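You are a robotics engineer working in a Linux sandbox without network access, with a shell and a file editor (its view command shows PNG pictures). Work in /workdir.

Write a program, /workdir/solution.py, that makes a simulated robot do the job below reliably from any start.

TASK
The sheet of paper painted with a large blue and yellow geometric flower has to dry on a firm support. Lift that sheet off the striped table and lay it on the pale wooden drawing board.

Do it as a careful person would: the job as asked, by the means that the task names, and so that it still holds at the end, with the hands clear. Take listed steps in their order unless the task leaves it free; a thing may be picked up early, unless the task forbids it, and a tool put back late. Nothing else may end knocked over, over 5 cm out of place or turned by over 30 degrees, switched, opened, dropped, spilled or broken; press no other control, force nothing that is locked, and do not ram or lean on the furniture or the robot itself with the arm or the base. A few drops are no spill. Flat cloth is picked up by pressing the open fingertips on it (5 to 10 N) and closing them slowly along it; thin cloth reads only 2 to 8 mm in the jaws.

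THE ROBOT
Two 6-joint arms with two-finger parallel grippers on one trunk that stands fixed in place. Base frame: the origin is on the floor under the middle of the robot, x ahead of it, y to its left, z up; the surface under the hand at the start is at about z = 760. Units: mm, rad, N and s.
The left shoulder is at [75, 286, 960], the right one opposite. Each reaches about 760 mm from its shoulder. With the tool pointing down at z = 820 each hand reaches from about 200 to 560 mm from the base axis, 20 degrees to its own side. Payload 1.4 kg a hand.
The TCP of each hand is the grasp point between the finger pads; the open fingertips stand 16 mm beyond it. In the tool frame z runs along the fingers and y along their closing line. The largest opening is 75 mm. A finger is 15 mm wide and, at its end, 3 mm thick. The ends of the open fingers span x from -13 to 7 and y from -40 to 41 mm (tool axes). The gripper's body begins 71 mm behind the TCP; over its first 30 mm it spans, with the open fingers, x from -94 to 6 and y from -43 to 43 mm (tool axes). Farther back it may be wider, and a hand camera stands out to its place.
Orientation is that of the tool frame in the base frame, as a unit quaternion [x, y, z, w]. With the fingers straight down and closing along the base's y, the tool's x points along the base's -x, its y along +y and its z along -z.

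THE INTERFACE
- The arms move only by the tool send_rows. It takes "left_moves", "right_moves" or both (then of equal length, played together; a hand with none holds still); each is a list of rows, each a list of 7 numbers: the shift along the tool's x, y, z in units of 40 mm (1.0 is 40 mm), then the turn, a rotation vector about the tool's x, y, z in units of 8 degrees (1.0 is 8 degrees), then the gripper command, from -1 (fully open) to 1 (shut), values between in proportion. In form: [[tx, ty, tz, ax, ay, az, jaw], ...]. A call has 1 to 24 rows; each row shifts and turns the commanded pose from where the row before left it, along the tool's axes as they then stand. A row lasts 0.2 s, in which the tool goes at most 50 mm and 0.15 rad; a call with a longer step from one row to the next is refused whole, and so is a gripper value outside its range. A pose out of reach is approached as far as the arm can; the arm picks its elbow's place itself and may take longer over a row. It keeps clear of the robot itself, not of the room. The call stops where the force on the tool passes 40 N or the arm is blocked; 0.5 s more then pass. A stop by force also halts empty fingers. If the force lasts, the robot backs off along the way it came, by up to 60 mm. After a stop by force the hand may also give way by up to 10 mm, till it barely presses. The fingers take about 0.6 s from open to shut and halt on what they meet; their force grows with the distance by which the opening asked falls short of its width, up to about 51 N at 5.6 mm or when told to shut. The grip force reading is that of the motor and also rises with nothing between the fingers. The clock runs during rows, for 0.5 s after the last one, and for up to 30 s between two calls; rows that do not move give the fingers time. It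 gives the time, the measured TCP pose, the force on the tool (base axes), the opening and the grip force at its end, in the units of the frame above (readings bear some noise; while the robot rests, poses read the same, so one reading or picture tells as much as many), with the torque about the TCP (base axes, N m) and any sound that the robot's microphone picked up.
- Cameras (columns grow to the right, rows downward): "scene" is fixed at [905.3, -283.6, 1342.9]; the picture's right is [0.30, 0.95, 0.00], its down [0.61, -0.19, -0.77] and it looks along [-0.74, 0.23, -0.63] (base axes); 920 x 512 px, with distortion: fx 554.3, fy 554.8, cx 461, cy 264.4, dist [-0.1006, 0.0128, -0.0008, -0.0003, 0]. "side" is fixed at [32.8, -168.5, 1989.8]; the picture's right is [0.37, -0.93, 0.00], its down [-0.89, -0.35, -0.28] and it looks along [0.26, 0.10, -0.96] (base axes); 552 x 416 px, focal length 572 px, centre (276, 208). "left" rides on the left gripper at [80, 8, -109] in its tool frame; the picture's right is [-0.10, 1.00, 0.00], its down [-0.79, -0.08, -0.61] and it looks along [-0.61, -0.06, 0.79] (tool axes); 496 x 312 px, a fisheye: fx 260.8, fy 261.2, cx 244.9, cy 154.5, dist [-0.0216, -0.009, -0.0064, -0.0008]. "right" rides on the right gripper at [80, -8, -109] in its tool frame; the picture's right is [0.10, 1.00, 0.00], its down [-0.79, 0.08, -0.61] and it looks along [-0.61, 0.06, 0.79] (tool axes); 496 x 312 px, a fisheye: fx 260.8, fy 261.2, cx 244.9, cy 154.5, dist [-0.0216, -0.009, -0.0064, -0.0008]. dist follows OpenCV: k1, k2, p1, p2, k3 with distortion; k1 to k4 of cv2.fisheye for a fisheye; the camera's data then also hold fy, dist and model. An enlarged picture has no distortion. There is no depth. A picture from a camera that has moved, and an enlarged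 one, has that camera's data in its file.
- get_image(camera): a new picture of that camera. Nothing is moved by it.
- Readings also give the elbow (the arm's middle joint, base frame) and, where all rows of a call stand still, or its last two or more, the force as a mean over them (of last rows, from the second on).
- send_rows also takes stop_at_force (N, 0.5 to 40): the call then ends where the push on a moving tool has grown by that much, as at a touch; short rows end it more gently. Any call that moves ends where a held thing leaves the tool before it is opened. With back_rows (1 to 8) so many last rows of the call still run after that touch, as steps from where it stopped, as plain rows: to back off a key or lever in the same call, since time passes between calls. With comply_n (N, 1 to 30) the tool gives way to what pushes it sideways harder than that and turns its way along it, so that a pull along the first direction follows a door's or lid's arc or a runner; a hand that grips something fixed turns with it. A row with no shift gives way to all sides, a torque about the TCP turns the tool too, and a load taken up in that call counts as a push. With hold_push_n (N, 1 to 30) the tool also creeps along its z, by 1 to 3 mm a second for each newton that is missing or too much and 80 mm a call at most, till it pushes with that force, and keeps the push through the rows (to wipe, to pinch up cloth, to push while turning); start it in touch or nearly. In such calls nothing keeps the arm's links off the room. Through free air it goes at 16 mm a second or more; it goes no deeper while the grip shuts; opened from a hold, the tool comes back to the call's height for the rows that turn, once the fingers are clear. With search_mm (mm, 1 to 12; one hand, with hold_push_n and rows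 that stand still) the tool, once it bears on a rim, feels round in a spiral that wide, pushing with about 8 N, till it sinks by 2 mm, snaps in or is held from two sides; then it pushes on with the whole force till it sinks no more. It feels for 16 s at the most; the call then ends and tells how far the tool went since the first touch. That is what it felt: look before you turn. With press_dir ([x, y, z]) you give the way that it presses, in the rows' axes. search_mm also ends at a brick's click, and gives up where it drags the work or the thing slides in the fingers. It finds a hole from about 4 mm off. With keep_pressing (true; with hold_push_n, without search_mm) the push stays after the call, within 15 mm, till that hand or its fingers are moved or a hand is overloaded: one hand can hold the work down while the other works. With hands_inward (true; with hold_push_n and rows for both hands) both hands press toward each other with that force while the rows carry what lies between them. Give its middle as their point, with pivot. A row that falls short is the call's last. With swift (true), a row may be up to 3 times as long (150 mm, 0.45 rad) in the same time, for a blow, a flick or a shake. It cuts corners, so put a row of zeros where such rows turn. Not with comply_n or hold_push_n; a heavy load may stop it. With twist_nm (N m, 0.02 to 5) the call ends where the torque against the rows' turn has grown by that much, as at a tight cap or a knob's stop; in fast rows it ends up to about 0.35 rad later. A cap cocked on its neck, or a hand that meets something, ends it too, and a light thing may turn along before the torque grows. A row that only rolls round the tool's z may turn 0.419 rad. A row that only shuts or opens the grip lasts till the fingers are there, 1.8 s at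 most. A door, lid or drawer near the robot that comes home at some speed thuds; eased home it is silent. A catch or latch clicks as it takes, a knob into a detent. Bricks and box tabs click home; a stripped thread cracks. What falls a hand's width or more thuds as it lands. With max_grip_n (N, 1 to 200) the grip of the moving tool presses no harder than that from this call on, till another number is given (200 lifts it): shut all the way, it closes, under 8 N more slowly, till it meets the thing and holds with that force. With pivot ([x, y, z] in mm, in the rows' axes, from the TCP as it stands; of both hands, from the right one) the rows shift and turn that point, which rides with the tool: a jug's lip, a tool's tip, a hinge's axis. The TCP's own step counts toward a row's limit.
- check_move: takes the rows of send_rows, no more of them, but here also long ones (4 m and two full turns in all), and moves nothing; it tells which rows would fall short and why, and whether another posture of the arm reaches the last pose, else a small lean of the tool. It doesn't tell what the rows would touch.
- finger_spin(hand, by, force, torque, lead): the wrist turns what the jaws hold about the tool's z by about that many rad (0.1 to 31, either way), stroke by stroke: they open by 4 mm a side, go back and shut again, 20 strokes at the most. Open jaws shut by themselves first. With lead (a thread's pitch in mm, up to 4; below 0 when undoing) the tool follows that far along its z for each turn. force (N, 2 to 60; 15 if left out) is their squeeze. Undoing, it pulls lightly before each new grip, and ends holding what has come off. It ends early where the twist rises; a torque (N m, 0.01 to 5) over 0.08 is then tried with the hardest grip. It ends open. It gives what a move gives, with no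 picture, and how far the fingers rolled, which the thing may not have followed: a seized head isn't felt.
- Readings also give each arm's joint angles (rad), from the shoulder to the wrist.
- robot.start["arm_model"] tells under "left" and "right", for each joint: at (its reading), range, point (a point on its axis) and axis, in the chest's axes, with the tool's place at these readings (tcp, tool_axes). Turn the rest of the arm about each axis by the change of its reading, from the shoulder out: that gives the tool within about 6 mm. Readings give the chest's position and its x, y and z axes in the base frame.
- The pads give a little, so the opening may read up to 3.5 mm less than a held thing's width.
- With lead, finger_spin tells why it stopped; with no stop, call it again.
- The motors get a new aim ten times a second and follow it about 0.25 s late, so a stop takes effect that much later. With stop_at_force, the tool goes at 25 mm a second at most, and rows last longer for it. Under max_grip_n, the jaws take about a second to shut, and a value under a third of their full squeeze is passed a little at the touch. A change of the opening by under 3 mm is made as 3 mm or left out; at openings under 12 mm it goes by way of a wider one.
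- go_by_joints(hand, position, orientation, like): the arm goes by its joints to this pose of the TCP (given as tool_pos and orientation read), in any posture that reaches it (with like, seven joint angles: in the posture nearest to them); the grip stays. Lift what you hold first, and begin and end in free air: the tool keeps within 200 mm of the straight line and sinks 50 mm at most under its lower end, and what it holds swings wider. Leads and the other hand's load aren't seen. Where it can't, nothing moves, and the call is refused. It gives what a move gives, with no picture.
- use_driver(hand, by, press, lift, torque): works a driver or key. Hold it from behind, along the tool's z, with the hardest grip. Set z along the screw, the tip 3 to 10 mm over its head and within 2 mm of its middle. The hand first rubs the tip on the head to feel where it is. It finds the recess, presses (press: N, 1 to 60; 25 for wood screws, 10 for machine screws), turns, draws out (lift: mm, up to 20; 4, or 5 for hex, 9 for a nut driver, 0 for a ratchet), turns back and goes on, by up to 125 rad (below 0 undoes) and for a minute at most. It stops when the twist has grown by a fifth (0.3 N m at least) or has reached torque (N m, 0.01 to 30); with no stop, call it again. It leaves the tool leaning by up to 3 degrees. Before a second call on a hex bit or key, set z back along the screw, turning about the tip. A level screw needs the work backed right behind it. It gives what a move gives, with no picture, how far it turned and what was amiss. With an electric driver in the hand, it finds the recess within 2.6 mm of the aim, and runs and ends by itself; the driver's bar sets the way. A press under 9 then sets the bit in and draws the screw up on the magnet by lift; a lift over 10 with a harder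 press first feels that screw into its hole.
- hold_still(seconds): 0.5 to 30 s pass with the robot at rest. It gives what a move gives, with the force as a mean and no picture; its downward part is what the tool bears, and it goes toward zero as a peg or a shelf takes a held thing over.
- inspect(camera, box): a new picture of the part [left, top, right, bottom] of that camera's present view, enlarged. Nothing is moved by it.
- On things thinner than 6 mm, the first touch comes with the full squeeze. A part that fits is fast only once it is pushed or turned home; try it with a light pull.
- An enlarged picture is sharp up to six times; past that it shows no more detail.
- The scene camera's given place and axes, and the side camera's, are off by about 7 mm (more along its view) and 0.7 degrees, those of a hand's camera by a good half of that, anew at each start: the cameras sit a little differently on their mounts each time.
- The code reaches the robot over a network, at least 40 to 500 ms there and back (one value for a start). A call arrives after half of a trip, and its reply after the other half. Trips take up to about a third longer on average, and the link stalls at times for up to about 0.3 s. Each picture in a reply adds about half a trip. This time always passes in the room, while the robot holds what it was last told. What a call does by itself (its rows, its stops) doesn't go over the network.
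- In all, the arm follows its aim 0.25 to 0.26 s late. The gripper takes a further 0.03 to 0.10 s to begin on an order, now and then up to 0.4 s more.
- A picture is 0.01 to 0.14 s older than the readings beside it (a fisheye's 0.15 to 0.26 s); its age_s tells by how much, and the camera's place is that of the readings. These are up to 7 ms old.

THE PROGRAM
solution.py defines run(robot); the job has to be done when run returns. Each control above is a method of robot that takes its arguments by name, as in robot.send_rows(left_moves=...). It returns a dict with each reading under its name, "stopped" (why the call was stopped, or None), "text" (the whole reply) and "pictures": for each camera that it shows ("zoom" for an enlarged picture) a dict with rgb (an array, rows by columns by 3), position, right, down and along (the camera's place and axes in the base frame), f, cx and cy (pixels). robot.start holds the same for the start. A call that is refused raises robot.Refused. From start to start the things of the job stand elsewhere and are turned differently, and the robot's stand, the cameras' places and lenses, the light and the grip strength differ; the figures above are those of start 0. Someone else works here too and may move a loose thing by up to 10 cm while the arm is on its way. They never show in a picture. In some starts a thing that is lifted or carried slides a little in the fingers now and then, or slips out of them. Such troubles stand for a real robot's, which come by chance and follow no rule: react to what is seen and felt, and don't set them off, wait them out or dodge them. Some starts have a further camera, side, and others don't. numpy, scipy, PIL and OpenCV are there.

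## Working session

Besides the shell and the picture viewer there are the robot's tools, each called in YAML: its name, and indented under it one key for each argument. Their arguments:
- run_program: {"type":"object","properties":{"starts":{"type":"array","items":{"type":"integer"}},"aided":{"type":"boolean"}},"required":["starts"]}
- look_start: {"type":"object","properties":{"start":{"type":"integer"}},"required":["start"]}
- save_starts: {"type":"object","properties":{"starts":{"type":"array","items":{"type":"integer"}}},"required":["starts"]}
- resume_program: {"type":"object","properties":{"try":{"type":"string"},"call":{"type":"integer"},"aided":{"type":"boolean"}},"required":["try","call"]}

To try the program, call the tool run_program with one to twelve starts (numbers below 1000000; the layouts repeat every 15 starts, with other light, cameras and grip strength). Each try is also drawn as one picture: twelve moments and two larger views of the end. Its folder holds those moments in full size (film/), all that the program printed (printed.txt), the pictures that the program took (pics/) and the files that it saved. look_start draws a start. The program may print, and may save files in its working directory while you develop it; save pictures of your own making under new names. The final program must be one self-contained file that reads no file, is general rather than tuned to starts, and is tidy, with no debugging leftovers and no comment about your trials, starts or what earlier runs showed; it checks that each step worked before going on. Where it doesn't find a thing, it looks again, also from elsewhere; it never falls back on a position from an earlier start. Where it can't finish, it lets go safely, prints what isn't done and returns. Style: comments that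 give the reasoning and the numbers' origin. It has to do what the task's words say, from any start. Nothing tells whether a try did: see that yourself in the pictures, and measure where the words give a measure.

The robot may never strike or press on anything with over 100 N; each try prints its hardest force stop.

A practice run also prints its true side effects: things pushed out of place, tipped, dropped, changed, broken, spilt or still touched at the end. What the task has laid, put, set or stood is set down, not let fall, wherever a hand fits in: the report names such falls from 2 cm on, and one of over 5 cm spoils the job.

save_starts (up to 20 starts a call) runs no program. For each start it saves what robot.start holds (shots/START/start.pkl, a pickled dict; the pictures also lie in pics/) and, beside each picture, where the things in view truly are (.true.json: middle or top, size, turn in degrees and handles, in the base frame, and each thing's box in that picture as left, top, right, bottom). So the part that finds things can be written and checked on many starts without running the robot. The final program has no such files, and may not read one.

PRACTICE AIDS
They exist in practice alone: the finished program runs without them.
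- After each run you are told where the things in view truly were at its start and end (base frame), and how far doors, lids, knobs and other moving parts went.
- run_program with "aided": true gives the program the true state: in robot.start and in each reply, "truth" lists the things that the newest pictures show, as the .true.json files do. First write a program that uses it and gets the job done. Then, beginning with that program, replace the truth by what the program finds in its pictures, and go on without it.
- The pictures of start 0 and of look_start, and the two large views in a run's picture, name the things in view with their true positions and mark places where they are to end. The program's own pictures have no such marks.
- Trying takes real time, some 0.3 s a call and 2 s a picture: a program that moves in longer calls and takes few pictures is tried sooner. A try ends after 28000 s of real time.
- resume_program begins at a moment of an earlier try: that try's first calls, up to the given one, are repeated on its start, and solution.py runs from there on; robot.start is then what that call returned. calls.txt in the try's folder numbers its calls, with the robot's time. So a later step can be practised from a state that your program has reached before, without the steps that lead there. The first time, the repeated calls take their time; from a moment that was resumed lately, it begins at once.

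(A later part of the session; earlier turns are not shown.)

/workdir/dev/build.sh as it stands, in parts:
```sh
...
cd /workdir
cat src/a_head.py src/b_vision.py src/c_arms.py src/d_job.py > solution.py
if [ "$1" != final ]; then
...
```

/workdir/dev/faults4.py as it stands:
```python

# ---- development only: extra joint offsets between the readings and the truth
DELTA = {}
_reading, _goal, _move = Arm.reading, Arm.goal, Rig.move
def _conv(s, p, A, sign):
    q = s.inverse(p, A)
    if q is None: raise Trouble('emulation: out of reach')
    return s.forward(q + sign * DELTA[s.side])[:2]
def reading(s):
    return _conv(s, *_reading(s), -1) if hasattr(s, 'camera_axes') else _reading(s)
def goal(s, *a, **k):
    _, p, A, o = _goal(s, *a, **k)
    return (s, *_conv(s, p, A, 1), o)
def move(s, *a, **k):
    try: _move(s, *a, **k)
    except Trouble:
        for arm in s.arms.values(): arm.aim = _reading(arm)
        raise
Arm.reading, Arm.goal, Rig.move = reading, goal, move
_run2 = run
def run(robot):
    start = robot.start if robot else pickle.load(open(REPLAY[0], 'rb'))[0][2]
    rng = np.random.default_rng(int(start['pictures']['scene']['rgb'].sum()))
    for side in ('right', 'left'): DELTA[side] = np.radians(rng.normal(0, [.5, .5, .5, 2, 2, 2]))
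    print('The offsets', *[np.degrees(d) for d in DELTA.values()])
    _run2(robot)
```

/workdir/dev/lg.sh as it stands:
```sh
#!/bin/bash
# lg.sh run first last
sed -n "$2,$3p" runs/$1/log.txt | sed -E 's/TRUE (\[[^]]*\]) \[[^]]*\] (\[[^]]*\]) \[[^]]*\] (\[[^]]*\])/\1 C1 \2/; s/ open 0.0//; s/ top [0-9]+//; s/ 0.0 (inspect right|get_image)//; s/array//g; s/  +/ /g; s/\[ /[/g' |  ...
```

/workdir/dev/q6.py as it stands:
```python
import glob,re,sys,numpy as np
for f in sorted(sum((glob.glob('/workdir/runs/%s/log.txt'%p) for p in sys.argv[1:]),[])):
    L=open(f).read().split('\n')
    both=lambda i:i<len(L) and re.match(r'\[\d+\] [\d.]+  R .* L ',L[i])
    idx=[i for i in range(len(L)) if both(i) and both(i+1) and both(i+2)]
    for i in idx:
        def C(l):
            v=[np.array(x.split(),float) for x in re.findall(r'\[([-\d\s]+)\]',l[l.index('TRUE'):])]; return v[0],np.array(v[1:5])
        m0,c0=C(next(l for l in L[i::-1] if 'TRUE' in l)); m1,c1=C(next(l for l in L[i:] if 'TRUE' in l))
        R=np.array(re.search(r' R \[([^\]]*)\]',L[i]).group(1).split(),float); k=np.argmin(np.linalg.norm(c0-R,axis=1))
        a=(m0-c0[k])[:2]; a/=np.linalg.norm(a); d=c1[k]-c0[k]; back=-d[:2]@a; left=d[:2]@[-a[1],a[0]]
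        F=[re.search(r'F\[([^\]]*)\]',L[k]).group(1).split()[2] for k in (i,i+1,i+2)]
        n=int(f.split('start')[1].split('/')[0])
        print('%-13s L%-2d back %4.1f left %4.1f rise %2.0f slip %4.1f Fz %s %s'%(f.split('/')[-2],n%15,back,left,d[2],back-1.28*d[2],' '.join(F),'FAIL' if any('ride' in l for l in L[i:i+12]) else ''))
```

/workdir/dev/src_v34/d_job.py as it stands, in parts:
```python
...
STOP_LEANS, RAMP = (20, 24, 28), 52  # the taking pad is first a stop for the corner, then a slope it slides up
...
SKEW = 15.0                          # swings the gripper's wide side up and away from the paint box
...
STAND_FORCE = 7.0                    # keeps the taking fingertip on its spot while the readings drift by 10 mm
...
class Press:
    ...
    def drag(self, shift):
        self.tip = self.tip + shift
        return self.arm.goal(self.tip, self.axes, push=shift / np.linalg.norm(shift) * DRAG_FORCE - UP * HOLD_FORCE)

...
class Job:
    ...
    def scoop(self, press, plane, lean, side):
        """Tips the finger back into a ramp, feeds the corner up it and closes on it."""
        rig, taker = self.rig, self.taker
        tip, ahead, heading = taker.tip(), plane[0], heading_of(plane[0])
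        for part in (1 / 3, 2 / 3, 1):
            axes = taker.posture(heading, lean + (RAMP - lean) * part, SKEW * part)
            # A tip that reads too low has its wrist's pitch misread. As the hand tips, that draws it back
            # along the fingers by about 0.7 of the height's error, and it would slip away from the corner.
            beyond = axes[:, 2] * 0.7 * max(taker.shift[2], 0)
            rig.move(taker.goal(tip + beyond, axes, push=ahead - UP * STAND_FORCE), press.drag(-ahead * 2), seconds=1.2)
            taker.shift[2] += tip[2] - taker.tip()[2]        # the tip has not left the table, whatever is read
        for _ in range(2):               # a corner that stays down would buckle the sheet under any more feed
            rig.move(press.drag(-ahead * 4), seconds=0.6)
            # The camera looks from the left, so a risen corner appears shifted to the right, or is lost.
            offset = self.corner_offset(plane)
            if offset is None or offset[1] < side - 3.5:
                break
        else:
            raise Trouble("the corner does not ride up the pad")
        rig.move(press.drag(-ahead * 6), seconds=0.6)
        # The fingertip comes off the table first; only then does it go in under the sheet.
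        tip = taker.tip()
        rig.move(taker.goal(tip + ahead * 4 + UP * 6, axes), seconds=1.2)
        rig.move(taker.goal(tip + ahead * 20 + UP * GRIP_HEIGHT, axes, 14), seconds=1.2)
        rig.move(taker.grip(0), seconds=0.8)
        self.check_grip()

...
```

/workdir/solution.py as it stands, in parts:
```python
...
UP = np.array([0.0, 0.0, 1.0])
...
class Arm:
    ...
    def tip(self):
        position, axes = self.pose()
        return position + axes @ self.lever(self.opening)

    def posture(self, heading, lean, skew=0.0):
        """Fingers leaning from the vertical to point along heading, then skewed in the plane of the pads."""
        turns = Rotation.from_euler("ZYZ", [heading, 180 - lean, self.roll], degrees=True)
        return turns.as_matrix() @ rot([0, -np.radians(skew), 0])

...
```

run_program:
  starts: [614,604,600,611,2,9,7,8]
  aided: true

```text
start 614: the program ran to its end; ended at 221 s after 179 calls; force stops 0; side effects: none; picture: runs/037_start614/film.png
truly, at the start (base frame, mm): flower painting middle [593.0, -20.0, 761.0], its own corners [[514.0, 62.0, 762.0], [525.0, -107.0, 763.0], [670.0, -100.0, 762.0], [664.0, 65.0, 762.0]], 0% lying open; drawing board middle [337.0, 221.0, 763.0], turned 84.0 degrees; paper towel middle [520.0, -195.0, 760.0], its own corners [[467.0, -114.0, 761.0], [440.0, -251.0, 760.0], [573.0, -277.0, 760.0], [599.0, -139.0, 761.0]], 0% lying open; mixing flap middle [540.0, -265.0, 772.0], turned to 180.0 degrees (shut 0.0, open 180.0); bronze pan middle [611.0, -175.0, 767.0], turned -90.0 degrees; copper pan middle [611.0, -191.0, 767.0], turned -90.0 degrees; deep gold pan middle [611.0, -207.0, 767.0], turned -90.0 degrees; olive pan middle [633.0, -175.0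, 767.0], turned -90.0 degrees; pearl pink pan middle [611.0, -223.0, 767.0], turned -90.0 degrees; sap green pan middle [633.0, -191.0, 767.0], turned -90.0 degrees; pale gold pan middle [611.0, -239.0, 767.0], turned -90.0 degrees; forest green pan middle [633.0, -207.0, 767.0], turned -90.0 degrees; bright gold pan middle [611.0, -255.0, 767.0], turned -90.0 degrees; indigo pan middle [633.0, -223.0, 767.0], turned -90.0 degrees; silver pan middle [610.0, -271.0, 767.0], turned -90.0 degrees; black pan middle [662.0, -175.0, 767.0], turned -90.0 degrees
truly, at the end (base frame, mm): flower painting middle [357.0, 242.0, 767.0], its own corners [[267.0, 172.0, 768.0], [436.0, 166.0, 769.0], [444.0, 311.0, 768.0], [279.0, 322.0, 768.0]], 0% lying open; drawing board middle [337.0, 221.0, 763.0], turned 84.0 degrees; paper towel middle [520.0, -195.0, 760.0], its own corners [[467.0, -114.0, 761.0], [440.0, -251.0, 760.0], [573.0, -277.0, 760.0], [599.0, -139.0, 761.0]], 0% lying open; mixing flap middle [540.0, -265.0, 772.0], turned to 180.0 degrees (shut 0.0, open 180.0); pearl pink pan middle [611.0, -223.0, 767.0], turned -90.0 degrees; deep gold pan middle [611.0, -207.0, 767.0], turned -90.0 degrees; pale gold pan middle [611.0, -239.0, 767.0], turned -90.0 degrees; copper pan middle [611.0, -191.0, 767.0], turned -90.0 degrees; bright gold pan middle [611.0, -255.0, 767.0], turned -90.0 degrees; bronze pan middle [611.0, -175.0, 767.0], turned -90.0 degrees; silver pan middle [610.0, -271.0, 767.0], turned -90.0 degrees; pearl blue pan middle [610.0, -287.0, 767.0], turned -90.0 degrees; pearl green pan middle [610.0, -303.0, 767.0], turned -90.0 degrees; mixing dish middle [495.0, -460.0, 767.0], turned -87.0 degrees; blank sheet middle [525.0, 540.0, 760.0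], its own corners [[445.0, 617.0, 761.0], [456.0, 452.0, 761.0], [606.0, 463.0, 761.0], [594.0, 627.0, 761.0]], 0% lying open; forest green pan middle [633.0, -207.0, 767.0], turned -90.0 degrees
truly, parts that move: mixing flap turns from 0 (shut) to 180 (open) degrees: 180 at the start, 180 to 180 on the way, 180 at the end
The offsets [ 0.3  0.8  0.3 -1.4  1.1  1.3] [-0.6 -0.6  0.2  3.7 -4.3 -3.3]
The pick: heading 48 pull 8 leans 20 45
Starting over: the painting is not in the jaws
The pick: heading 47 pull 24 leans 20 45
Starting over: the corner does not ride up the pad
The slide [594.3 -29.2 760. ] [ 0. 15.  0.]
The pick: heading 48 pull 8 leans 20 45
The slide [302.3 222.2 766. ] [37.2  0.1  0. ]
The painting lies on the drawing board.

start 604: the program ran to its end; ended at 92 s after 70 calls; force stops 0; side effects: none; picture: runs/037_start604/film.png
truly, at the start (base frame, mm): flower painting middle [643.0, -70.0, 761.0], its own corners [[564.0, 12.0, 762.0], [575.0, -156.0, 763.0], [720.0, -150.0, 762.0], [714.0, 15.0, 762.0]], 0% lying open; drawing board middle [375.0, 212.0, 763.0], turned 90.0 degrees; paper towel middle [570.0, -245.0, 760.0], its own corners [[517.0, -164.0, 761.0], [490.0, -301.0, 760.0], [623.0, -327.0, 760.0], [649.0, -189.0, 761.0]], 0% lying open; mixing flap middle [590.0, -315.0, 772.0], turned to 180.0 degrees (shut 0.0, open 180.0); bronze pan middle [661.0, -225.0, 767.0], turned -90.0 degrees; copper pan middle [661.0, -241.0, 767.0], turned -90.0 degrees; deep gold pan middle [661.0, -257.0, 767.0], turned -90.0 degrees; pearl pink pan middle [661.0, -273.0, 767.0], turned -90.0 degrees; olive pan middle [683.0, -225.0, 767.0], turned -90.0 degrees; sap green pan middle [683.0, -241.0, 767.0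], turned -90.0 degrees; pale gold pan middle [661.0, -289.0, 767.0], turned -90.0 degrees; forest green pan middle [683.0, -257.0, 767.0], turned -90.0 degrees; bright gold pan middle [661.0, -305.0, 767.0], turned -90.0 degrees; indigo pan middle [683.0, -273.0, 767.0], turned -90.0 degrees; silver pan middle [661.0, -321.0, 767.0], turned -90.0 degrees; viridian pan middle [683.0, -289.0, 767.0], turned -90.0 degrees
truly, at the end (base frame, mm): flower painting middle [373.0, 200.0, 767.0], its own corners [[273.0, 146.0, 768.0], [439.0, 112.0, 769.0], [471.0, 253.0, 768.0], [310.0, 292.0, 768.0]], 0% lying open; drawing board middle [375.0, 212.0, 763.0], turned 90.0 degrees; paper towel middle [570.0, -245.0, 760.0], its own corners [[517.0, -164.0, 761.0], [490.0, -301.0, 760.0], [623.0, -327.0, 760.0], [649.0, -189.0, 761.0]], 0% lying open; mixing flap middle [590.0, -315.0, 772.0], turned to 180.0 degrees (shut 0.0, open 180.0); blank sheet middle [575.0, 490.0, 760.0], its own corners [[494.0, 567.0, 761.0], [506.0, 402.0, 761.0], [656.0, 413.0, 761.0], [644.0, 578.0, 761.0]], 0% lying open; bronze pan middle [661.0, -225.0, 767.0], turned -90.0 degrees; copper pan middle [661.0, -241.0, 767.0], turned -90.0 degrees; deep gold pan middle [661.0, -257.0, 767.0], turned -90.0 degrees; pearl pink pan middle [661.0, -273.0, 767.0], turned -90.0 degrees; pale gold pan middle [661.0, -289.0, 767.0], turned -90.0 degrees; bright gold pan middle [661.0, -305.0, 767.0], turned -90.0 degrees; silver pan middle [661.0, -321.0, 767.0], turned -90.0 degrees; pearl blue pan middle [660.0, -337.0, 767.0], turned -90.0 degrees; mixing dish middle [545.0, -510.0, 767.0], turned -87.0 degrees; pearl green pan middle [660.0, -353.0, 767.0], turned -90.0 degrees; olive pan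 middle [683.0, -225.0, 767.0], turned -90.0 degrees
truly, parts that move: mixing flap turns from 0 (shut) to 180 (open) degrees: 180 at the start, 180 to 180 on the way, 180 at the end
The offsets [ 0.1 -1.  -0.3  2.1 -1.1 -0.4] [ 0.2  1.1  0.9  1.4 -0.2  2.5]
The pick: heading 47 pull 8 leans 20 60
Starting over: the hands do not reach far enough
The pick: heading 47 pull 8 leans 28 60
The painting lies on the drawing board.

start 600: the program ran to its end; ended at 76 s after 60 calls; force stops 0; side effects: none; picture: runs/037_start600/film.png
truly, at the start (base frame, mm): flower painting middle [593.0, -120.0, 761.0], its own corners [[514.0, -38.0, 762.0], [525.0, -207.0, 763.0], [670.0, -200.0, 762.0], [664.0, -35.0, 762.0]], 0% lying open; drawing board middle [267.0, -72.0, 763.0], turned 88.0 degrees; paper towel middle [520.0, -295.0, 760.0], its own corners [[467.0, -214.0, 761.0], [440.0, -351.0, 760.0], [573.0, -377.0, 760.0], [599.0, -239.0, 761.0]], 0% lying open; mixing flap middle [540.0, -365.0, 772.0], turned to 180.0 degrees (shut 0.0, open 180.0); bronze pan middle [611.0, -275.0, 767.0], turned -90.0 degrees; copper pan middle [611.0, -291.0, 767.0], turned -90.0 degrees; deep gold pan middle [611.0, -307.0, 767.0], turned -90.0 degrees; pearl pink pan middle [611.0, -323.0, 767.0], turned -90.0 degrees; pale gold pan middle [611.0, -339.0, 767.0], turned -90.0 degrees; olive pan middle [633.0, -275.0, 767.0], turned -90.0 degrees; sap green pan middle [633.0, -291.0, 767.0], turned -90.0 degrees; bright gold pan middle [611.0, -355.0, 767.0], turned -90.0 degrees; forest green pan middle [633.0, -307.0, 767.0], turned -90.0 degrees; indigo pan middle [633.0, -323.0, 767.0], turned -90.0 degrees; silver pan middle [610.0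, -371.0, 767.0], turned -90.0 degrees; viridian pan middle [633.0, -339.0, 767.0], turned -90.0 degrees
truly, at the end (base frame, mm): flower painting middle [256.0, -70.0, 767.0], its own corners [[159.0, -130.0, 768.0], [326.0, -155.0, 769.0], [350.0, -12.0, 768.0], [187.0, 17.0, 768.0]], 0% lying open; drawing board middle [267.0, -72.0, 763.0], turned 88.0 degrees; paper towel middle [520.0, -295.0, 760.0], its own corners [[467.0, -214.0, 761.0], [440.0, -351.0, 760.0], [573.0, -377.0, 760.0], [599.0, -239.0, 761.0]], 0% lying open; blank sheet middle [525.0, 440.0, 760.0], its own corners [[445.0, 517.0, 761.0], [456.0, 352.0, 761.0], [606.0, 363.0, 761.0], [594.0, 527.0, 761.0]], 0% lying open; mixing flap middle [540.0, -365.0, 772.0], turned to 180.0 degrees (shut 0.0, open 180.0); bronze pan middle [611.0, -275.0, 767.0], turned -90.0 degrees; copper pan middle [611.0, -291.0, 767.0], turned -90.0 degrees; deep gold pan middle [611.0, -307.0, 767.0], turned -90.0 degrees; pearl pink pan middle [611.0, -323.0, 767.0], turned -90.0 degrees; pale gold pan middle [611.0, -339.0, 767.0], turned -90.0 degrees; olive pan middle [633.0, -275.0, 767.0], turned -90.0 degrees; sap green pan middle [633.0, -291.0, 767.0], turned -90.0 degrees; bright gold pan middle [611.0, -355.0, 767.0], turned -90.0 degrees; forest green pan middle [633.0, -307.0, 767.0], turned -90.0 degrees; silver pan middle [610.0, -371.0, 767.0], turned -90.0 degrees; indigo pan middle [633.0, -323.0, 767.0], turned -90.0 degrees
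truly, parts that move: mixing flap turns from 0 (shut) to 180 (open) degrees: 180 at the start, 180 to 180 on the way, 180 at the end
The offsets [-0.6 -0.8 -0.3 -0.9 -1.2  1.6] [ 0.7  0.5  0.4 -0.1  1.   2.5]
The pick: heading 47 pull 8 leans 20 45
The painting lies on the drawing board.

start 611: the program ran to its end; ended at 84 s after 58 calls; force stops 0; side effects: none; picture: runs/037_start611/film.png
truly, at the start (base frame, mm): flower painting middle [643.0, -70.0, 761.0], its own corners [[564.0, 12.0, 762.0], [575.0, -157.0, 763.0], [720.0, -150.0, 762.0], [714.0, 15.0, 762.0]], 0% lying open; drawing board middle [363.0, 99.0, 763.0], turned -67.0 degrees; paper towel middle [570.0, -245.0, 760.0], its own corners [[517.0, -164.0, 761.0], [490.0, -301.0, 760.0], [623.0, -327.0, 760.0], [649.0, -189.0, 761.0]], 0% lying open; mixing flap middle [590.0, -315.0, 772.0], turned to 180.0 degrees (shut 0.0, open 180.0); bronze pan middle [661.0, -225.0, 767.0], turned -90.0 degrees; copper pan middle [661.0, -241.0, 767.0], turned -90.0 degrees; deep gold pan middle [661.0, -257.0, 767.0], turned -90.0 degrees; pearl pink pan middle [661.0, -273.0, 767.0], turned -90.0 degrees; pale gold pan middle [661.0, -289.0, 767.0], turned -90.0 degrees; olive pan middle [683.0, -225.0, 767.0], turned -90.0 degrees; bright gold pan middle [661.0, -305.0, 767.0], turned -90.0 degrees; sap green pan middle [683.0, -241.0, 767.0], turned -90.0 degrees; forest green pan middle [683.0, -257.0, 767.0], turned -90.0 degrees; silver pan middle [660.0, -321.0, 767.0], turned -90.0 degrees; indigo pan middle [683.0, -273.0, 767.0], turned -90.0 degrees; pearl blue pan middle [660.0, -337.0, 767.0], turned -90.0 degrees
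truly, at the end (base frame, mm): flower painting middle [358.0, 124.0, 767.0], its own corners [[251.0, 161.0, 768.0], [338.0, 16.0, 769.0], [463.0, 88.0, 768.0], [383.0, 232.0, 768.0]], 0% lying open; drawing board middle [363.0, 99.0, 763.0], turned -67.0 degrees; paper towel middle [570.0, -245.0, 760.0], its own corners [[517.0, -164.0, 761.0], [490.0, -301.0, 760.0], [623.0, -327.0, 760.0], [649.0, -189.0, 761.0]], 0% lying open; mixing flap middle [590.0, -315.0, 772.0], turned to 180.0 degrees (shut 0.0, open 180.0); blank sheet middle [575.0, 490.0, 760.0], its own corners [[495.0, 567.0, 761.0], [506.0, 402.0, 761.0], [656.0, 413.0, 761.0], [644.0, 577.0, 761.0]], 0% lying open; bronze pan middle [661.0, -225.0, 767.0], turned -90.0 degrees; copper pan middle [661.0, -241.0, 767.0], turned -90.0 degrees; deep gold pan middle [661.0, -257.0, 767.0], turned -90.0 degrees; pearl pink pan middle [661.0, -273.0, 767.0], turned -90.0 degrees; pale gold pan middle [661.0, -289.0, 767.0], turned -90.0 degrees; bright gold pan middle [661.0, -305.0, 767.0], turned -90.0 degrees; silver pan middle [660.0, -321.0, 767.0], turned -90.0 degrees; pearl blue pan middle [660.0, -337.0, 767.0], turned -90.0 degrees; olive pan middle [683.0, -225.0, 767.0], turned -90.0 degrees; sap green pan middle [683.0, -241.0, 767.0], turned -90.0 degrees; forest green pan middle [683.0, -257.0, 767.0], turned -90.0 degrees
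truly, parts that move: mixing flap turns from 0 (shut) to 180 (open) degrees: 180 at the start, 180 to 180 on the way, 180 at the end
The offsets [-0.2 -0.3 -0.2 -0.7 -1.  -0.8] [-0.8 -0.7 -0.8  0.5 -3.3  0.3]
The pick: heading 47 pull 16 leans 24 60
The painting lies on the drawing board.

start 2: the program ran to its end; ended at 73 s after 64 calls; force stops 0; side effects: none; picture: runs/037_start2/film.png
truly, at the start (base frame, mm): flower painting middle [593.0, -70.0, 761.0], its own corners [[514.0, 12.0, 762.0], [525.0, -157.0, 763.0], [670.0, -150.0, 762.0], [664.0, 15.0, 762.0]], 0% lying open; drawing board middle [272.0, 78.0, 763.0], turned 99.0 degrees; paper towel middle [520.0, -245.0, 760.0], its own corners [[467.0, -164.0, 761.0], [440.0, -301.0, 760.0], [573.0, -327.0, 760.0], [599.0, -189.0, 761.0]], 0% lying open; mixing flap middle [540.0, -315.0, 772.0], turned to 180.0 degrees (shut 0.0, open 180.0); kneaded eraser middle [714.0, 108.0, 766.0]; bronze pan middle [611.0, -225.0, 767.0], turned -90.0 degrees; copper pan middle [611.0, -241.0, 767.0], turned -90.0 degrees; blank sheet middle [525.0, 490.0, 760.0], its own corners [[445.0, 567.0, 761.0], [456.0, 402.0, 761.0], [606.0, 413.0, 761.0], [594.0, 577.0, 761.0]], 0% lying open; deep gold pan middle [611.0, -257.0, 767.0], turned -90.0 degrees; pearl pink pan middle [611.0, -273.0, 767.0], turned -90.0 degrees; pale gold pan middle [611.0, -289.0, 767.0], turned -90.0 degrees; olive pan middle [633.0, -225.0, 767.0], turned -90.0 degrees; bright gold pan middle [611.0, -305.0, 767.0], turned -90.0 degrees; sap green pan middle [633.0, -241.0, 767.0], turned -90.0 degrees; round brush middle [750.0, 244.0, 764.0], turned -2.0 degrees; forest green pan middle [633.0,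 -257.0, 767.0], turned -90.0 degrees
truly, at the end (base frame, mm): flower painting middle [267.0, 57.0, 767.0], its own corners [[172.0, -5.0, 768.0], [340.0, -25.0, 769.0], [360.0, 118.0, 768.0], [197.0, 143.0, 768.0]], 0% lying open; drawing board middle [272.0, 78.0, 763.0], turned 99.0 degrees; paper towel middle [520.0, -245.0, 760.0], its own corners [[467.0, -164.0, 761.0], [440.0, -301.0, 760.0], [573.0, -327.0, 760.0], [599.0, -189.0, 761.0]], 0% lying open; mixing flap middle [540.0, -315.0, 772.0], turned to 180.0 degrees (shut 0.0, open 180.0); blank sheet middle [525.0, 490.0, 760.0], its own corners [[445.0, 567.0, 761.0], [456.0, 402.0, 761.0], [606.0, 413.0, 761.0], [594.0, 577.0, 761.0]], 0% lying open; bronze pan middle [611.0, -225.0, 767.0], turned -90.0 degrees; copper pan middle [611.0, -241.0, 767.0], turned -90.0 degrees; deep gold pan middle [611.0, -257.0, 767.0], turned -90.0 degrees; pearl pink pan middle [611.0, -273.0, 767.0], turned -90.0 degrees; pale gold pan middle [611.0, -289.0, 767.0], turned -90.0 degrees; bright gold pan middle [611.0, -305.0, 767.0], turned -90.0 degrees; silver pan middle [610.0, -321.0, 767.0], turned -90.0 degrees; pearl blue pan middle [610.0, -337.0, 767.0], turned -90.0 degrees; olive pan middle [633.0, -225.0, 767.0], turned -90.0 degrees; sap green pan middle [633.0, -241.0, 767.0], turned -90.0 degrees; forest green pan middle [633.0, -257.0, 767.0], turned -90.0 degrees
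truly, parts that move: mixing flap turns from 0 (shut) to 180 (open) degrees: 180 at the start, 180 to 180 on the way, 180 at the end
The offsets [-0.1 -0.9  0.3  0.9 -1.7 -4.6] [ 0.2 -0.2 -0.9 -0.7 -1.7 -2.7]
The pick: heading 48 pull 8 leans 20 45
The painting lies on the drawing board.

start 9: the program ran to its end; ended at 90 s after 59 calls; force stops 0; side effects: none; picture: runs/037_start9/film.png
truly, at the start (base frame, mm): flower painting middle [593.0, -70.0, 761.0], its own corners [[514.0, 12.0, 762.0], [525.0, -157.0, 763.0], [670.0, -150.0, 762.0], [664.0, 15.0, 762.0]], 0% lying open; drawing board middle [339.0, 161.0, 763.0], turned 99.0 degrees; paper towel middle [520.0, -245.0, 760.0], its own corners [[467.0, -164.0, 761.0], [440.0, -301.0, 760.0], [573.0, -327.0, 760.0], [599.0, -189.0, 761.0]], 0% lying open; mixing flap middle [540.0, -315.0, 772.0], turned to 180.0 degrees (shut 0.0, open 180.0); bronze pan middle [611.0, -225.0, 767.0], turned -90.0 degrees; copper pan middle [611.0, -241.0, 767.0], turned -90.0 degrees; deep gold pan middle [611.0, -257.0, 767.0], turned -90.0 degrees; pearl pink pan middle [611.0, -273.0, 767.0], turned -90.0 degrees; olive pan middle [633.0, -225.0, 767.0], turned -90.0 degrees; pale gold pan middle [611.0, -289.0, 767.0], turned -90.0 degrees; sap green pan middle [633.0, -241.0, 767.0], turned -90.0 degrees; forest green pan middle [633.0, -257.0, 767.0], turned -90.0 degrees; bright gold pan middle [611.0, -305.0, 767.0], turned -90.0 degrees; indigo pan middle [633.0, -273.0, 767.0], turned -90.0 degrees; silver pan middle [610.0, -321.0, 767.0], turned -90.0 degrees; viridian pan middle [633.0, -289.0, 767.0], turned -90.0 degrees
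truly, at the end (base frame, mm): flower painting middle [335.0, 149.0, 767.0], its own corners [[241.0, 85.0, 768.0], [409.0, 68.0, 769.0], [427.0, 211.0, 768.0], [263.0, 233.0, 768.0]], 0% lying open; drawing board middle [339.0, 161.0, 763.0], turned 99.0 degrees; paper towel middle [520.0, -245.0, 760.0], its own corners [[467.0, -164.0, 761.0], [440.0, -301.0, 760.0], [573.0, -327.0, 760.0], [599.0, -189.0, 761.0]], 0% lying open; mixing flap middle [540.0, -315.0, 772.0], turned to 180.0 degrees (shut 0.0, open 180.0); blank sheet middle [525.0, 490.0, 760.0], its own corners [[445.0, 567.0, 761.0], [456.0, 402.0, 761.0], [606.0, 413.0, 761.0], [594.0, 577.0, 761.0]], 0% lying open; bronze pan middle [611.0, -225.0, 767.0], turned -90.0 degrees; copper pan middle [611.0, -241.0, 767.0], turned -90.0 degrees; deep gold pan middle [611.0, -257.0, 767.0], turned -90.0 degrees; pearl pink pan middle [611.0, -273.0, 767.0], turned -90.0 degrees; pale gold pan middle [611.0, -289.0, 767.0], turned -90.0 degrees; bright gold pan middle [611.0, -305.0, 767.0], turned -90.0 degrees; silver pan middle [610.0, -321.0, 767.0], turned -90.0 degrees; olive pan middle [633.0, -225.0, 767.0], turned -90.0 degrees; sap green pan middle [633.0, -241.0, 767.0], turned -90.0 degrees; forest green pan middle [633.0, -257.0, 767.0], turned -90.0 degrees; pearl blue pan middle [610.0, -337.0, 767.0], turned -90.0 degrees
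truly, parts that move: mixing flap turns from 0 (shut) to 180 (open) degrees: 180 at the start, 180 to 180 on the way, 180 at the end
The offsets [-0.4 -0.2 -0.6 -0.3 -4.1 -0.5] [ 0.5  0.5 -0.4 -1.1 -0.1  0.9]
The pick: heading 47 pull 16 leans 20 45
The painting lies on the drawing board.

start 7: the program ran to its end; ended at 80 s after 54 calls; force stops 0; side effects: none; picture: runs/037_start7/film.png
truly, at the start (base frame, mm): flower painting middle [543.0, -70.0, 761.0], its own corners [[464.0, 12.0, 762.0], [475.0, -156.0, 763.0], [620.0, -150.0, 762.0], [614.0, 15.0, 762.0]], 0% lying open; drawing board middle [306.0, 122.0, 763.0], turned 88.0 degrees; paper towel middle [470.0, -245.0, 760.0], its own corners [[417.0, -164.0, 761.0], [390.0, -301.0, 760.0], [523.0, -327.0, 760.0], [549.0, -189.0, 761.0]], 0% lying open; mixing flap middle [490.0, -315.0, 772.0], turned to 180.0 degrees (shut 0.0, open 180.0); bronze pan middle [561.0, -225.0, 767.0], turned -90.0 degrees; copper pan middle [561.0, -241.0, 767.0], turned -90.0 degrees; deep gold pan middle [561.0, -257.0, 767.0], turned -90.0 degrees; olive pan middle [583.0, -225.0, 767.0], turned -90.0 degrees; pearl pink pan middle [561.0, -273.0, 767.0], turned -90.0 degrees; sap green pan middle [583.0, -241.0, 767.0], turned -90.0 degrees; pale gold pan middle [561.0, -289.0, 767.0], turned -90.0 degrees; forest green pan middle [583.0, -257.0, 767.0], turned -90.0 degrees; indigo pan middle [583.0, -273.0, 767.0], turned -90.0 degrees; bright gold pan middle [561.0, -305.0, 767.0], turned -90.0 degrees; black pan middle [612.0, -225.0, 767.0], turned -90.0 degrees; viridian pan middle [583.0, -289.0, 767.0], turned -90.0 degrees
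truly, at the end (base frame, mm): flower painting middle [303.0, 114.0, 767.0], its own corners [[211.0, 47.0, 768.0], [380.0, 35.0, 769.0], [392.0, 180.0, 768.0], [228.0, 196.0, 768.0]], 0% lying open; drawing board middle [306.0, 122.0, 763.0], turned 88.0 degrees; paper towel middle [470.0, -245.0, 760.0], its own corners [[417.0, -164.0, 761.0], [390.0, -301.0, 760.0], [523.0, -327.0, 760.0], [549.0, -189.0, 761.0]], 0% lying open; mixing flap middle [490.0, -315.0, 772.0], turned to 180.0 degrees (shut 0.0, open 180.0); blank sheet middle [475.0, 490.0, 760.0], its own corners [[395.0, 567.0, 761.0], [406.0, 402.0, 761.0], [556.0, 413.0, 761.0], [544.0, 577.0, 761.0]], 0% lying open; bronze pan middle [561.0, -225.0, 767.0], turned -90.0 degrees; copper pan middle [561.0, -241.0, 767.0], turned -90.0 degrees; deep gold pan middle [561.0, -257.0, 767.0], turned -90.0 degrees; pearl pink pan middle [561.0, -273.0, 767.0], turned -90.0 degrees; pale gold pan middle [561.0, -289.0, 767.0], turned -90.0 degrees; bright gold pan middle [561.0, -305.0, 767.0], turned -90.0 degrees; silver pan middle [560.0, -321.0, 767.0], turned -90.0 degrees; olive pan middle [583.0, -225.0, 767.0], turned -90.0 degrees; sap green pan middle [583.0, -241.0, 767.0], turned -90.0 degrees; forest green pan middle [583.0, -257.0, 767.0], turned -90.0 degrees; indigo pan middle [583.0, -273.0, 767.0], turned -90.0 degrees
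truly, parts that move: mixing flap turns from 0 (shut) to 180 (open) degrees: 180 at the start, 180 to 180 on the way, 180 at the end
The offsets [-0.2 -0.3 -0.3 -1.1 -1.8  0.9] [ 0.2  0.6 -0.3 -0.9 -1.4 -0. ]
The pick: heading 47 pull 8 leans 20 45
The painting lies on the drawing board.

start 8: the program ran to its end; ended at 78 s after 59 calls; force stops 0; side effects: none; picture: runs/037_start8/film.png
truly, at the start (base frame, mm): flower painting middle [593.0, -70.0, 761.0], its own corners [[514.0, 12.0, 762.0], [525.0, -157.0, 763.0], [670.0, -150.0, 762.0], [664.0, 15.0, 762.0]], 0% lying open; drawing board middle [285.0, 182.0, 763.0], turned 86.0 degrees; paper towel middle [520.0, -245.0, 760.0], its own corners [[467.0, -164.0, 761.0], [440.0, -301.0, 760.0], [573.0, -327.0, 760.0], [599.0, -189.0, 761.0]], 0% lying open; blank sheet middle [525.0, 490.0, 760.0], its own corners [[445.0, 567.0, 761.0], [456.0, 402.0, 761.0], [606.0, 413.0, 761.0], [594.0, 577.0, 761.0]], 0% lying open; mixing flap middle [540.0, -315.0, 772.0], turned to 180.0 degrees (shut 0.0, open 180.0); bronze pan middle [611.0, -225.0, 767.0], turned -90.0 degrees; copper pan middle [611.0, -241.0, 767.0], turned -90.0 degrees; deep gold pan middle [611.0, -257.0, 767.0], turned -90.0 degrees; kneaded eraser middle [714.0, 108.0, 766.0]; olive pan middle [633.0, -225.0, 767.0], turned -90.0 degrees; pearl pink pan middle [611.0, -273.0, 767.0], turned -90.0 degrees; sap green pan middle [633.0, -241.0, 767.0], turned -90.0 degrees; round brush middle [750.0, 244.0, 764.0], turned -2.0 degrees; pale gold pan middle [611.0, -289.0, 767.0], turned -90.0 degrees; forest green pan middle [633.0, -257.0, 767.0], turned -90.0 degrees
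truly, at the end (base frame, mm): flower painting middle [283.0, 192.0, 767.0], its own corners [[187.0, 132.0, 768.0], [354.0, 108.0, 769.0], [378.0, 250.0, 768.0], [215.0, 279.0, 768.0]], 0% lying open; drawing board middle [285.0, 182.0, 763.0], turned 86.0 degrees; paper towel middle [520.0, -245.0, 760.0], its own corners [[467.0, -164.0, 761.0], [440.0, -301.0, 760.0], [573.0, -327.0, 760.0], [599.0, -189.0, 761.0]], 0% lying open; mixing flap middle [540.0, -315.0, 772.0], turned to 180.0 degrees (shut 0.0, open 180.0); blank sheet middle [525.0, 490.0, 760.0], its own corners [[445.0, 567.0, 761.0], [456.0, 402.0, 761.0], [606.0, 413.0, 761.0], [594.0, 577.0, 761.0]], 0% lying open; bronze pan middle [611.0, -225.0, 767.0], turned -90.0 degrees; copper pan middle [611.0, -241.0, 767.0], turned -90.0 degrees; deep gold pan middle [611.0, -257.0, 767.0], turned -90.0 degrees; pearl pink pan middle [611.0, -273.0, 767.0], turned -90.0 degrees; pale gold pan middle [611.0, -289.0, 767.0], turned -90.0 degrees; bright gold pan middle [611.0, -305.0, 767.0], turned -90.0 degrees; silver pan middle [610.0, -321.0, 767.0], turned -90.0 degrees; pearl blue pan middle [610.0, -337.0, 767.0], turned -90.0 degrees; olive pan middle [633.0, -225.0, 767.0], turned -90.0 degrees; sap green pan middle [633.0, -241.0, 767.0], turned -90.0 degrees; forest green pan middle [633.0, -257.0, 767.0], turned -90.0 degrees
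truly, parts that move: mixing flap turns from 0 (shut) to 180 (open) degrees: 180 at the start, 180 to 180 on the way, 180 at the end
The offsets [ 0.2 -0.9 -0.1 -0.8  0.3 -0.1] [-0.1  0.9  1.4 -2.1  1.6 -0.3]
The pick: heading 47 pull 8 leans 20 45
The painting lies on the drawing board.
```

```bash
cd /workdir; python3 dev/q6.py '037_*'; dev/lg.sh 037_start614 4 175 150 | grep -vE "^sheet|^Stock" | awk '/^The pick/{n++} n==1||n==2' | grep -vE "w 7[345]\." | sed -E 's/ F\[[^]]*\]//g; s/\/[0-9]+ ?//g' | awk '{printf "%s | ", $0} NR%3==0{print ""}' | cut -c1-260
```

```text
037_start2    L2  back 13.9 left  2.8 rise 11 slip -0.1 Fz 8.4 8.3 10.2 
037_start600  L0  back 12.0 left  0.5 rise  9 slip  0.5 Fz 9. 7.7 10.6 
037_start604  L4  back 12.5 left  2.8 rise 10 slip -0.3 Fz 8.5 9. 19.1 
037_start611  L11 back 11.9 left  1.9 rise  9 slip  0.4 Fz 6.6 7.8 7.3 
037_start614  L14 back 10.0 left -2.2 rise  0 slip 10.0 Fz 3.4 2.5 4.2 
037_start614  L14 back  9.0 left  1.8 rise  0 slip  9.0 Fz 4.2 0.7 4.5 FAIL
037_start614  L14 back 13.9 left  2.9 rise  6 slip  6.2 Fz 2.9 1.5 5.6 
037_start7    L7  back 10.8 left -0.8 rise  7 slip  1.8 Fz 6.8 6.3 13. 
037_start8    L8  back 10.6 left  0.0 rise  8 slip  0.4 Fz 8. 8.2 11.8 
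037_start9    L9  back  9.0 left  1.8 rise  7 slip  0.1 Fz 9.1 8.7 12.7 
The pick: heading 48 pull 8 leans 20 45 | [6] 8.3 R [522. -107.6 829. ] w 51.4L [486.7 49.1 907.3] w 16.1 | [7] [593 -20 761] C1 [525 -107 763] | 
[8] scene [593 -20 761] C1 [525 -107 763] | correct right [5.7 -3.7 3.1] [3.4 0.5 -2.9] | correct left [-20.6 4.5 15.7] [-1.3 1. -1.4] | 
[12] 12.6 L [617.8 0.5 789.2] w 16.1 | [13] 14.3 L [627.9 -1.5 772.5] w 16.1 | [14] 15.9 L [630.1 8.3 770.5] w 15.7 | 
[15] 17.2 L [627.1 3.3 771. ] w 15.7 | [16] 18.7 R [530.8 -85.2 792. ] w 51.4 | [17] [601 -16 761] C1 [529 -100 763] | 
corner [13.1 -7.6] | [18] 20.3 R [542.2 -88.4 785.5] w 51.4 | [19] 21.9 R [542.3 -84.9 778.9] w 51.4 | 
[20] 23.4 R [542.2 -86.6 777.8] w 51.4 | [21] [600 -17 761] C1 [528 -100 763] | corner [3. 5.6] | 
[22] 24.9 R [531.1 -86.7 784.7] w 51.4 | [23] 26.6 R [538.7 -86.8 779.5] w 51.4 | [24] 28.1 R [538.5 -87.7 778. ] w 51.4 | 
[25] [600 -17 761] C1 [528 -100 763] | corner [4.9 2.2] | [26] 29.6 L [626.1 1.3 770.8] w 15.7 | 
[27] [599 -18 761] C1 [527 -101 763] | corner [3.9 2. ] | [28] 31.1 L [626.3 0.9 771. ] w 15.7 | 
[29] [599 -18 761] C1 [527 -101 763] | corner [3.9 1.9] | [30] 32.7 L [625.7 -2.4 771.1] w 15.7 | 
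[31] [599 -21 761] C1 [526 -104 763] | corner [0.9 1.4] | [32] 34.2 L [625.6 -3.1 770.8] w 15.7 | 
[33] [599 -22 761] C1 [526 -104 763] | corner [0.8 1.4] | [34] 36.3 R [535.9 -90.3 779.7] w 51.1L [625. -4. 770.4] w 15.7 | 
[35] 38.2 R [532.2 -92.8 780.5] w 51.1L [623.2 -6.1 771. ] w 15.7 | [36] 40.0 R [522.8 -99.3 780.3] w 51.1L [621.5 -8.2 770.9] w 15.7 | [37] 41.3 L [619.2 -10.9 770.4] w 15.7 | 
[38] [593 -30 761] C1 [521 -113 763] | corner [-0.9 -3.5] | [39] 42.8 L [618.3 -12.1 770.5] w 15.7 | 
[40] 44.7 R [524.1 -97.7 783.1] w 51.4 | [41] 46.5 R [528.5 -93.3 789.6] w 13.6 | [42] 48.1 R [529.7 -93.3 790.2] w 0.0 | 
Starting over: the painting is not in the jaws | [43] 49.4 L [614.7 -10.8 772.5] w 15.7 | [44] 51.2 L [587. 16.5 789.4] w 16.1 | 
[45] 52.3 L [587.1 17.3 860.1] w 16.1 | [46] 53.5 R [531.9 -90.8 803. ] w 16.1 | [47] 55.5 R [495.8 -112.6 822.4] w 16.1 | 
[48] 56.6 R [497.5 -113.2 894.3] w 16.1 | [50] scene [588 -31 761] C1 [518 -117 763] | The pick: heading 47 pull 24 leans 20 45 | 
[54] 65.8 R [512.2 -115. 828. ] w 50.0L [485.4 45. 908.5] w 16.1 | [55] [588 -31 761] C1 [518 -117 763] | [56] scene [588 -31 761] C1 [518 -117 763] | 
correct right [5.8 -3.7 3.9] [3.7 0.9 -2.6] | correct left [-21. 5.3 19.7] [-1.1 1.7 -2. ] | [60] 70.0 L [615.1 -8.7 783.8] w 16.1 | 
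[61] 71.7 L [624.1 -15.6 771. ] w 15.7 | [62] 73.3 L [639. 7.7 769.7] w 15.7 | [63] 74.6 L [635.6 2. 770.6] w 15.7 | 
[64] 76.0 R [536.1 -84.3 790.2] w 50.0 | [65] [611 -20 761] C1 [544 -107 763] | corner [13.3 -20. ] | 
[66] 77.6 R [555.1 -97.2 783.7] w 50.0 | [67] 79.2 R [555.2 -93.9 778.3] w 50.0 | [68] 80.7 R [554.9 -95.7 777.2] w 49.7 | 
[69] [611 -21 761] C1 [543 -108 763] | corner [5.5 5.9] | [70] 82.2 R [548.1 -94.6 782.1] w 50.0 | 
[71] 83.9 R [550.2 -93.3 778.5] w 50.0 | [72] 85.4 R [549.8 -94.8 777.2] w 49.7 | [73] [610 -21 761] C1 [543 -108 763] | 
corner [7.5 1.2] | [74] 86.9 L [632.9 -1.8 770.4] w 15.7 | [75] [608 -23 761] C1 [540 -110 763] | 
corner [4.4 1.5] | [76] 88.5 L [631.7 -3.4 770.4] w 15.7 | [77] [607 -25 761] C1 [539 -111 763] | 
corner [2.5 1.7] | [78] 90.0 L [631.2 -4.6 770.7] w 15.7 | [79] [606 -26 761] C1 [538 -112 763] | 
corner [1.6 1.7] | [80] 92.1 R [547.2 -97.9 779.5] w 49.7L [630.8 -6.1 770.4] w 15.7 | [81] 94.0 R [543.3 -100.8 779.9] w 49.7L [627.6 -8.8 770.7] w 15.7 | 
[82] 95.8 R [534.6 -105.8 779.6] w 49.7L [627.5 -9. 770.6] w 15.7 | [83] 97.1 L [625.3 -11.7 770.8] w 15.7 | [84] [601 -33 761] C1 [531 -118 763] | 
corner [-0.1 0.4] | [85] 98.6 L [625. -12.2 770.8] w 15.7 | [86] [601 -33 761] C1 [531 -118 763] | 
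corner [-0.1 0.5] | Starting over: the corner does not ride up the pad | [87] 100.2 L [622.2 -8.6 772.5] w 15.7 | 
[88] 102.0 L [593.2 18.9 788.7] w 16.1 | [89] 103.1 L [591.2 18.7 857.6] w 16.1 | [90] 104.3 R [535.2 -107. 786.7] w 50.0 | 
[91] 106.3 R [498.7 -127.4 805. ] w 50.0 | [92] 107.3 R [500.5 -129.8 872.9] w 50.0 | [94] scene [600 -32 761] C1 [531 -118 763] | 
The slide [594.3 -29.2 760. ] [0. 15. 0.] | [98] 116.5 R [600.5 -27.9 901.2] w 16.1 | [99] 118.6 R [596.6 -28.7 796.5] w 16.1 | 
[100] 120.3 R [600.6 -27.6 772.4] w 15.7 | [101] 122.1 R [600.6 -14. 772.8] w 15.7 | [102] 123.6 R [600.2 -15. 795.3] w 16.1 | 
[103] 124.9 R [600.5 -15.9 800.7] w 16.1 | [104] 126.7 R [578.1 -32.5 817.5] w 16.1 | [105] 127.8 R [579.6 -33.5 884.5] w 16.1 | 
[107] scene [600 -23 761] C1 [533 -109 763] | 
```

```bash
cd /workdir; python3 - <<'E'
p='src/d_job.py'; s=open(p).read()
a=s.index("        for part in (1 / 3, 2 / 3, 1):"); b=s.index("        for _ in range(2):               # a corner")
s=s[:a]+'''        # If the wrist's pitch is misread, the tip draws back along the fingers as they turn, 1.2 mm for each mm
        # that its reading sinks, and slips away from the corner. A tip that already reads too low foretells this.
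        # Sending it too far only presses harder, so it gets 2 mm to spare.
        beyond = 2 + taker.shift[2] / 3
        for part in (1 / 3, 2 / 3, 1):
            axes = taker.posture(heading, lean + (RAMP - lean) * part, SKEW * part)
            rig.move(taker.goal(tip + axes[:, 2] * max(beyond, 0), axes, push=ahead - UP * STAND_FORCE),
                     press.drag(-ahead * 2), seconds=1.2)
            sunk = tip[2] - taker.tip()[2]       # the tip has not left the table, whatever is read
            taker.shift[2] += sunk
            beyond += 1.2 * sunk
'''+s[b:]
open(p,'w').write(s)
E
dev/build.sh && cat dev/faults4.py >> solution.py && python3 -m py_compile solution.py && echo ok; awk 'length>120{print FILENAME": "FNR": "length}' src/*
```

```text
ok
```

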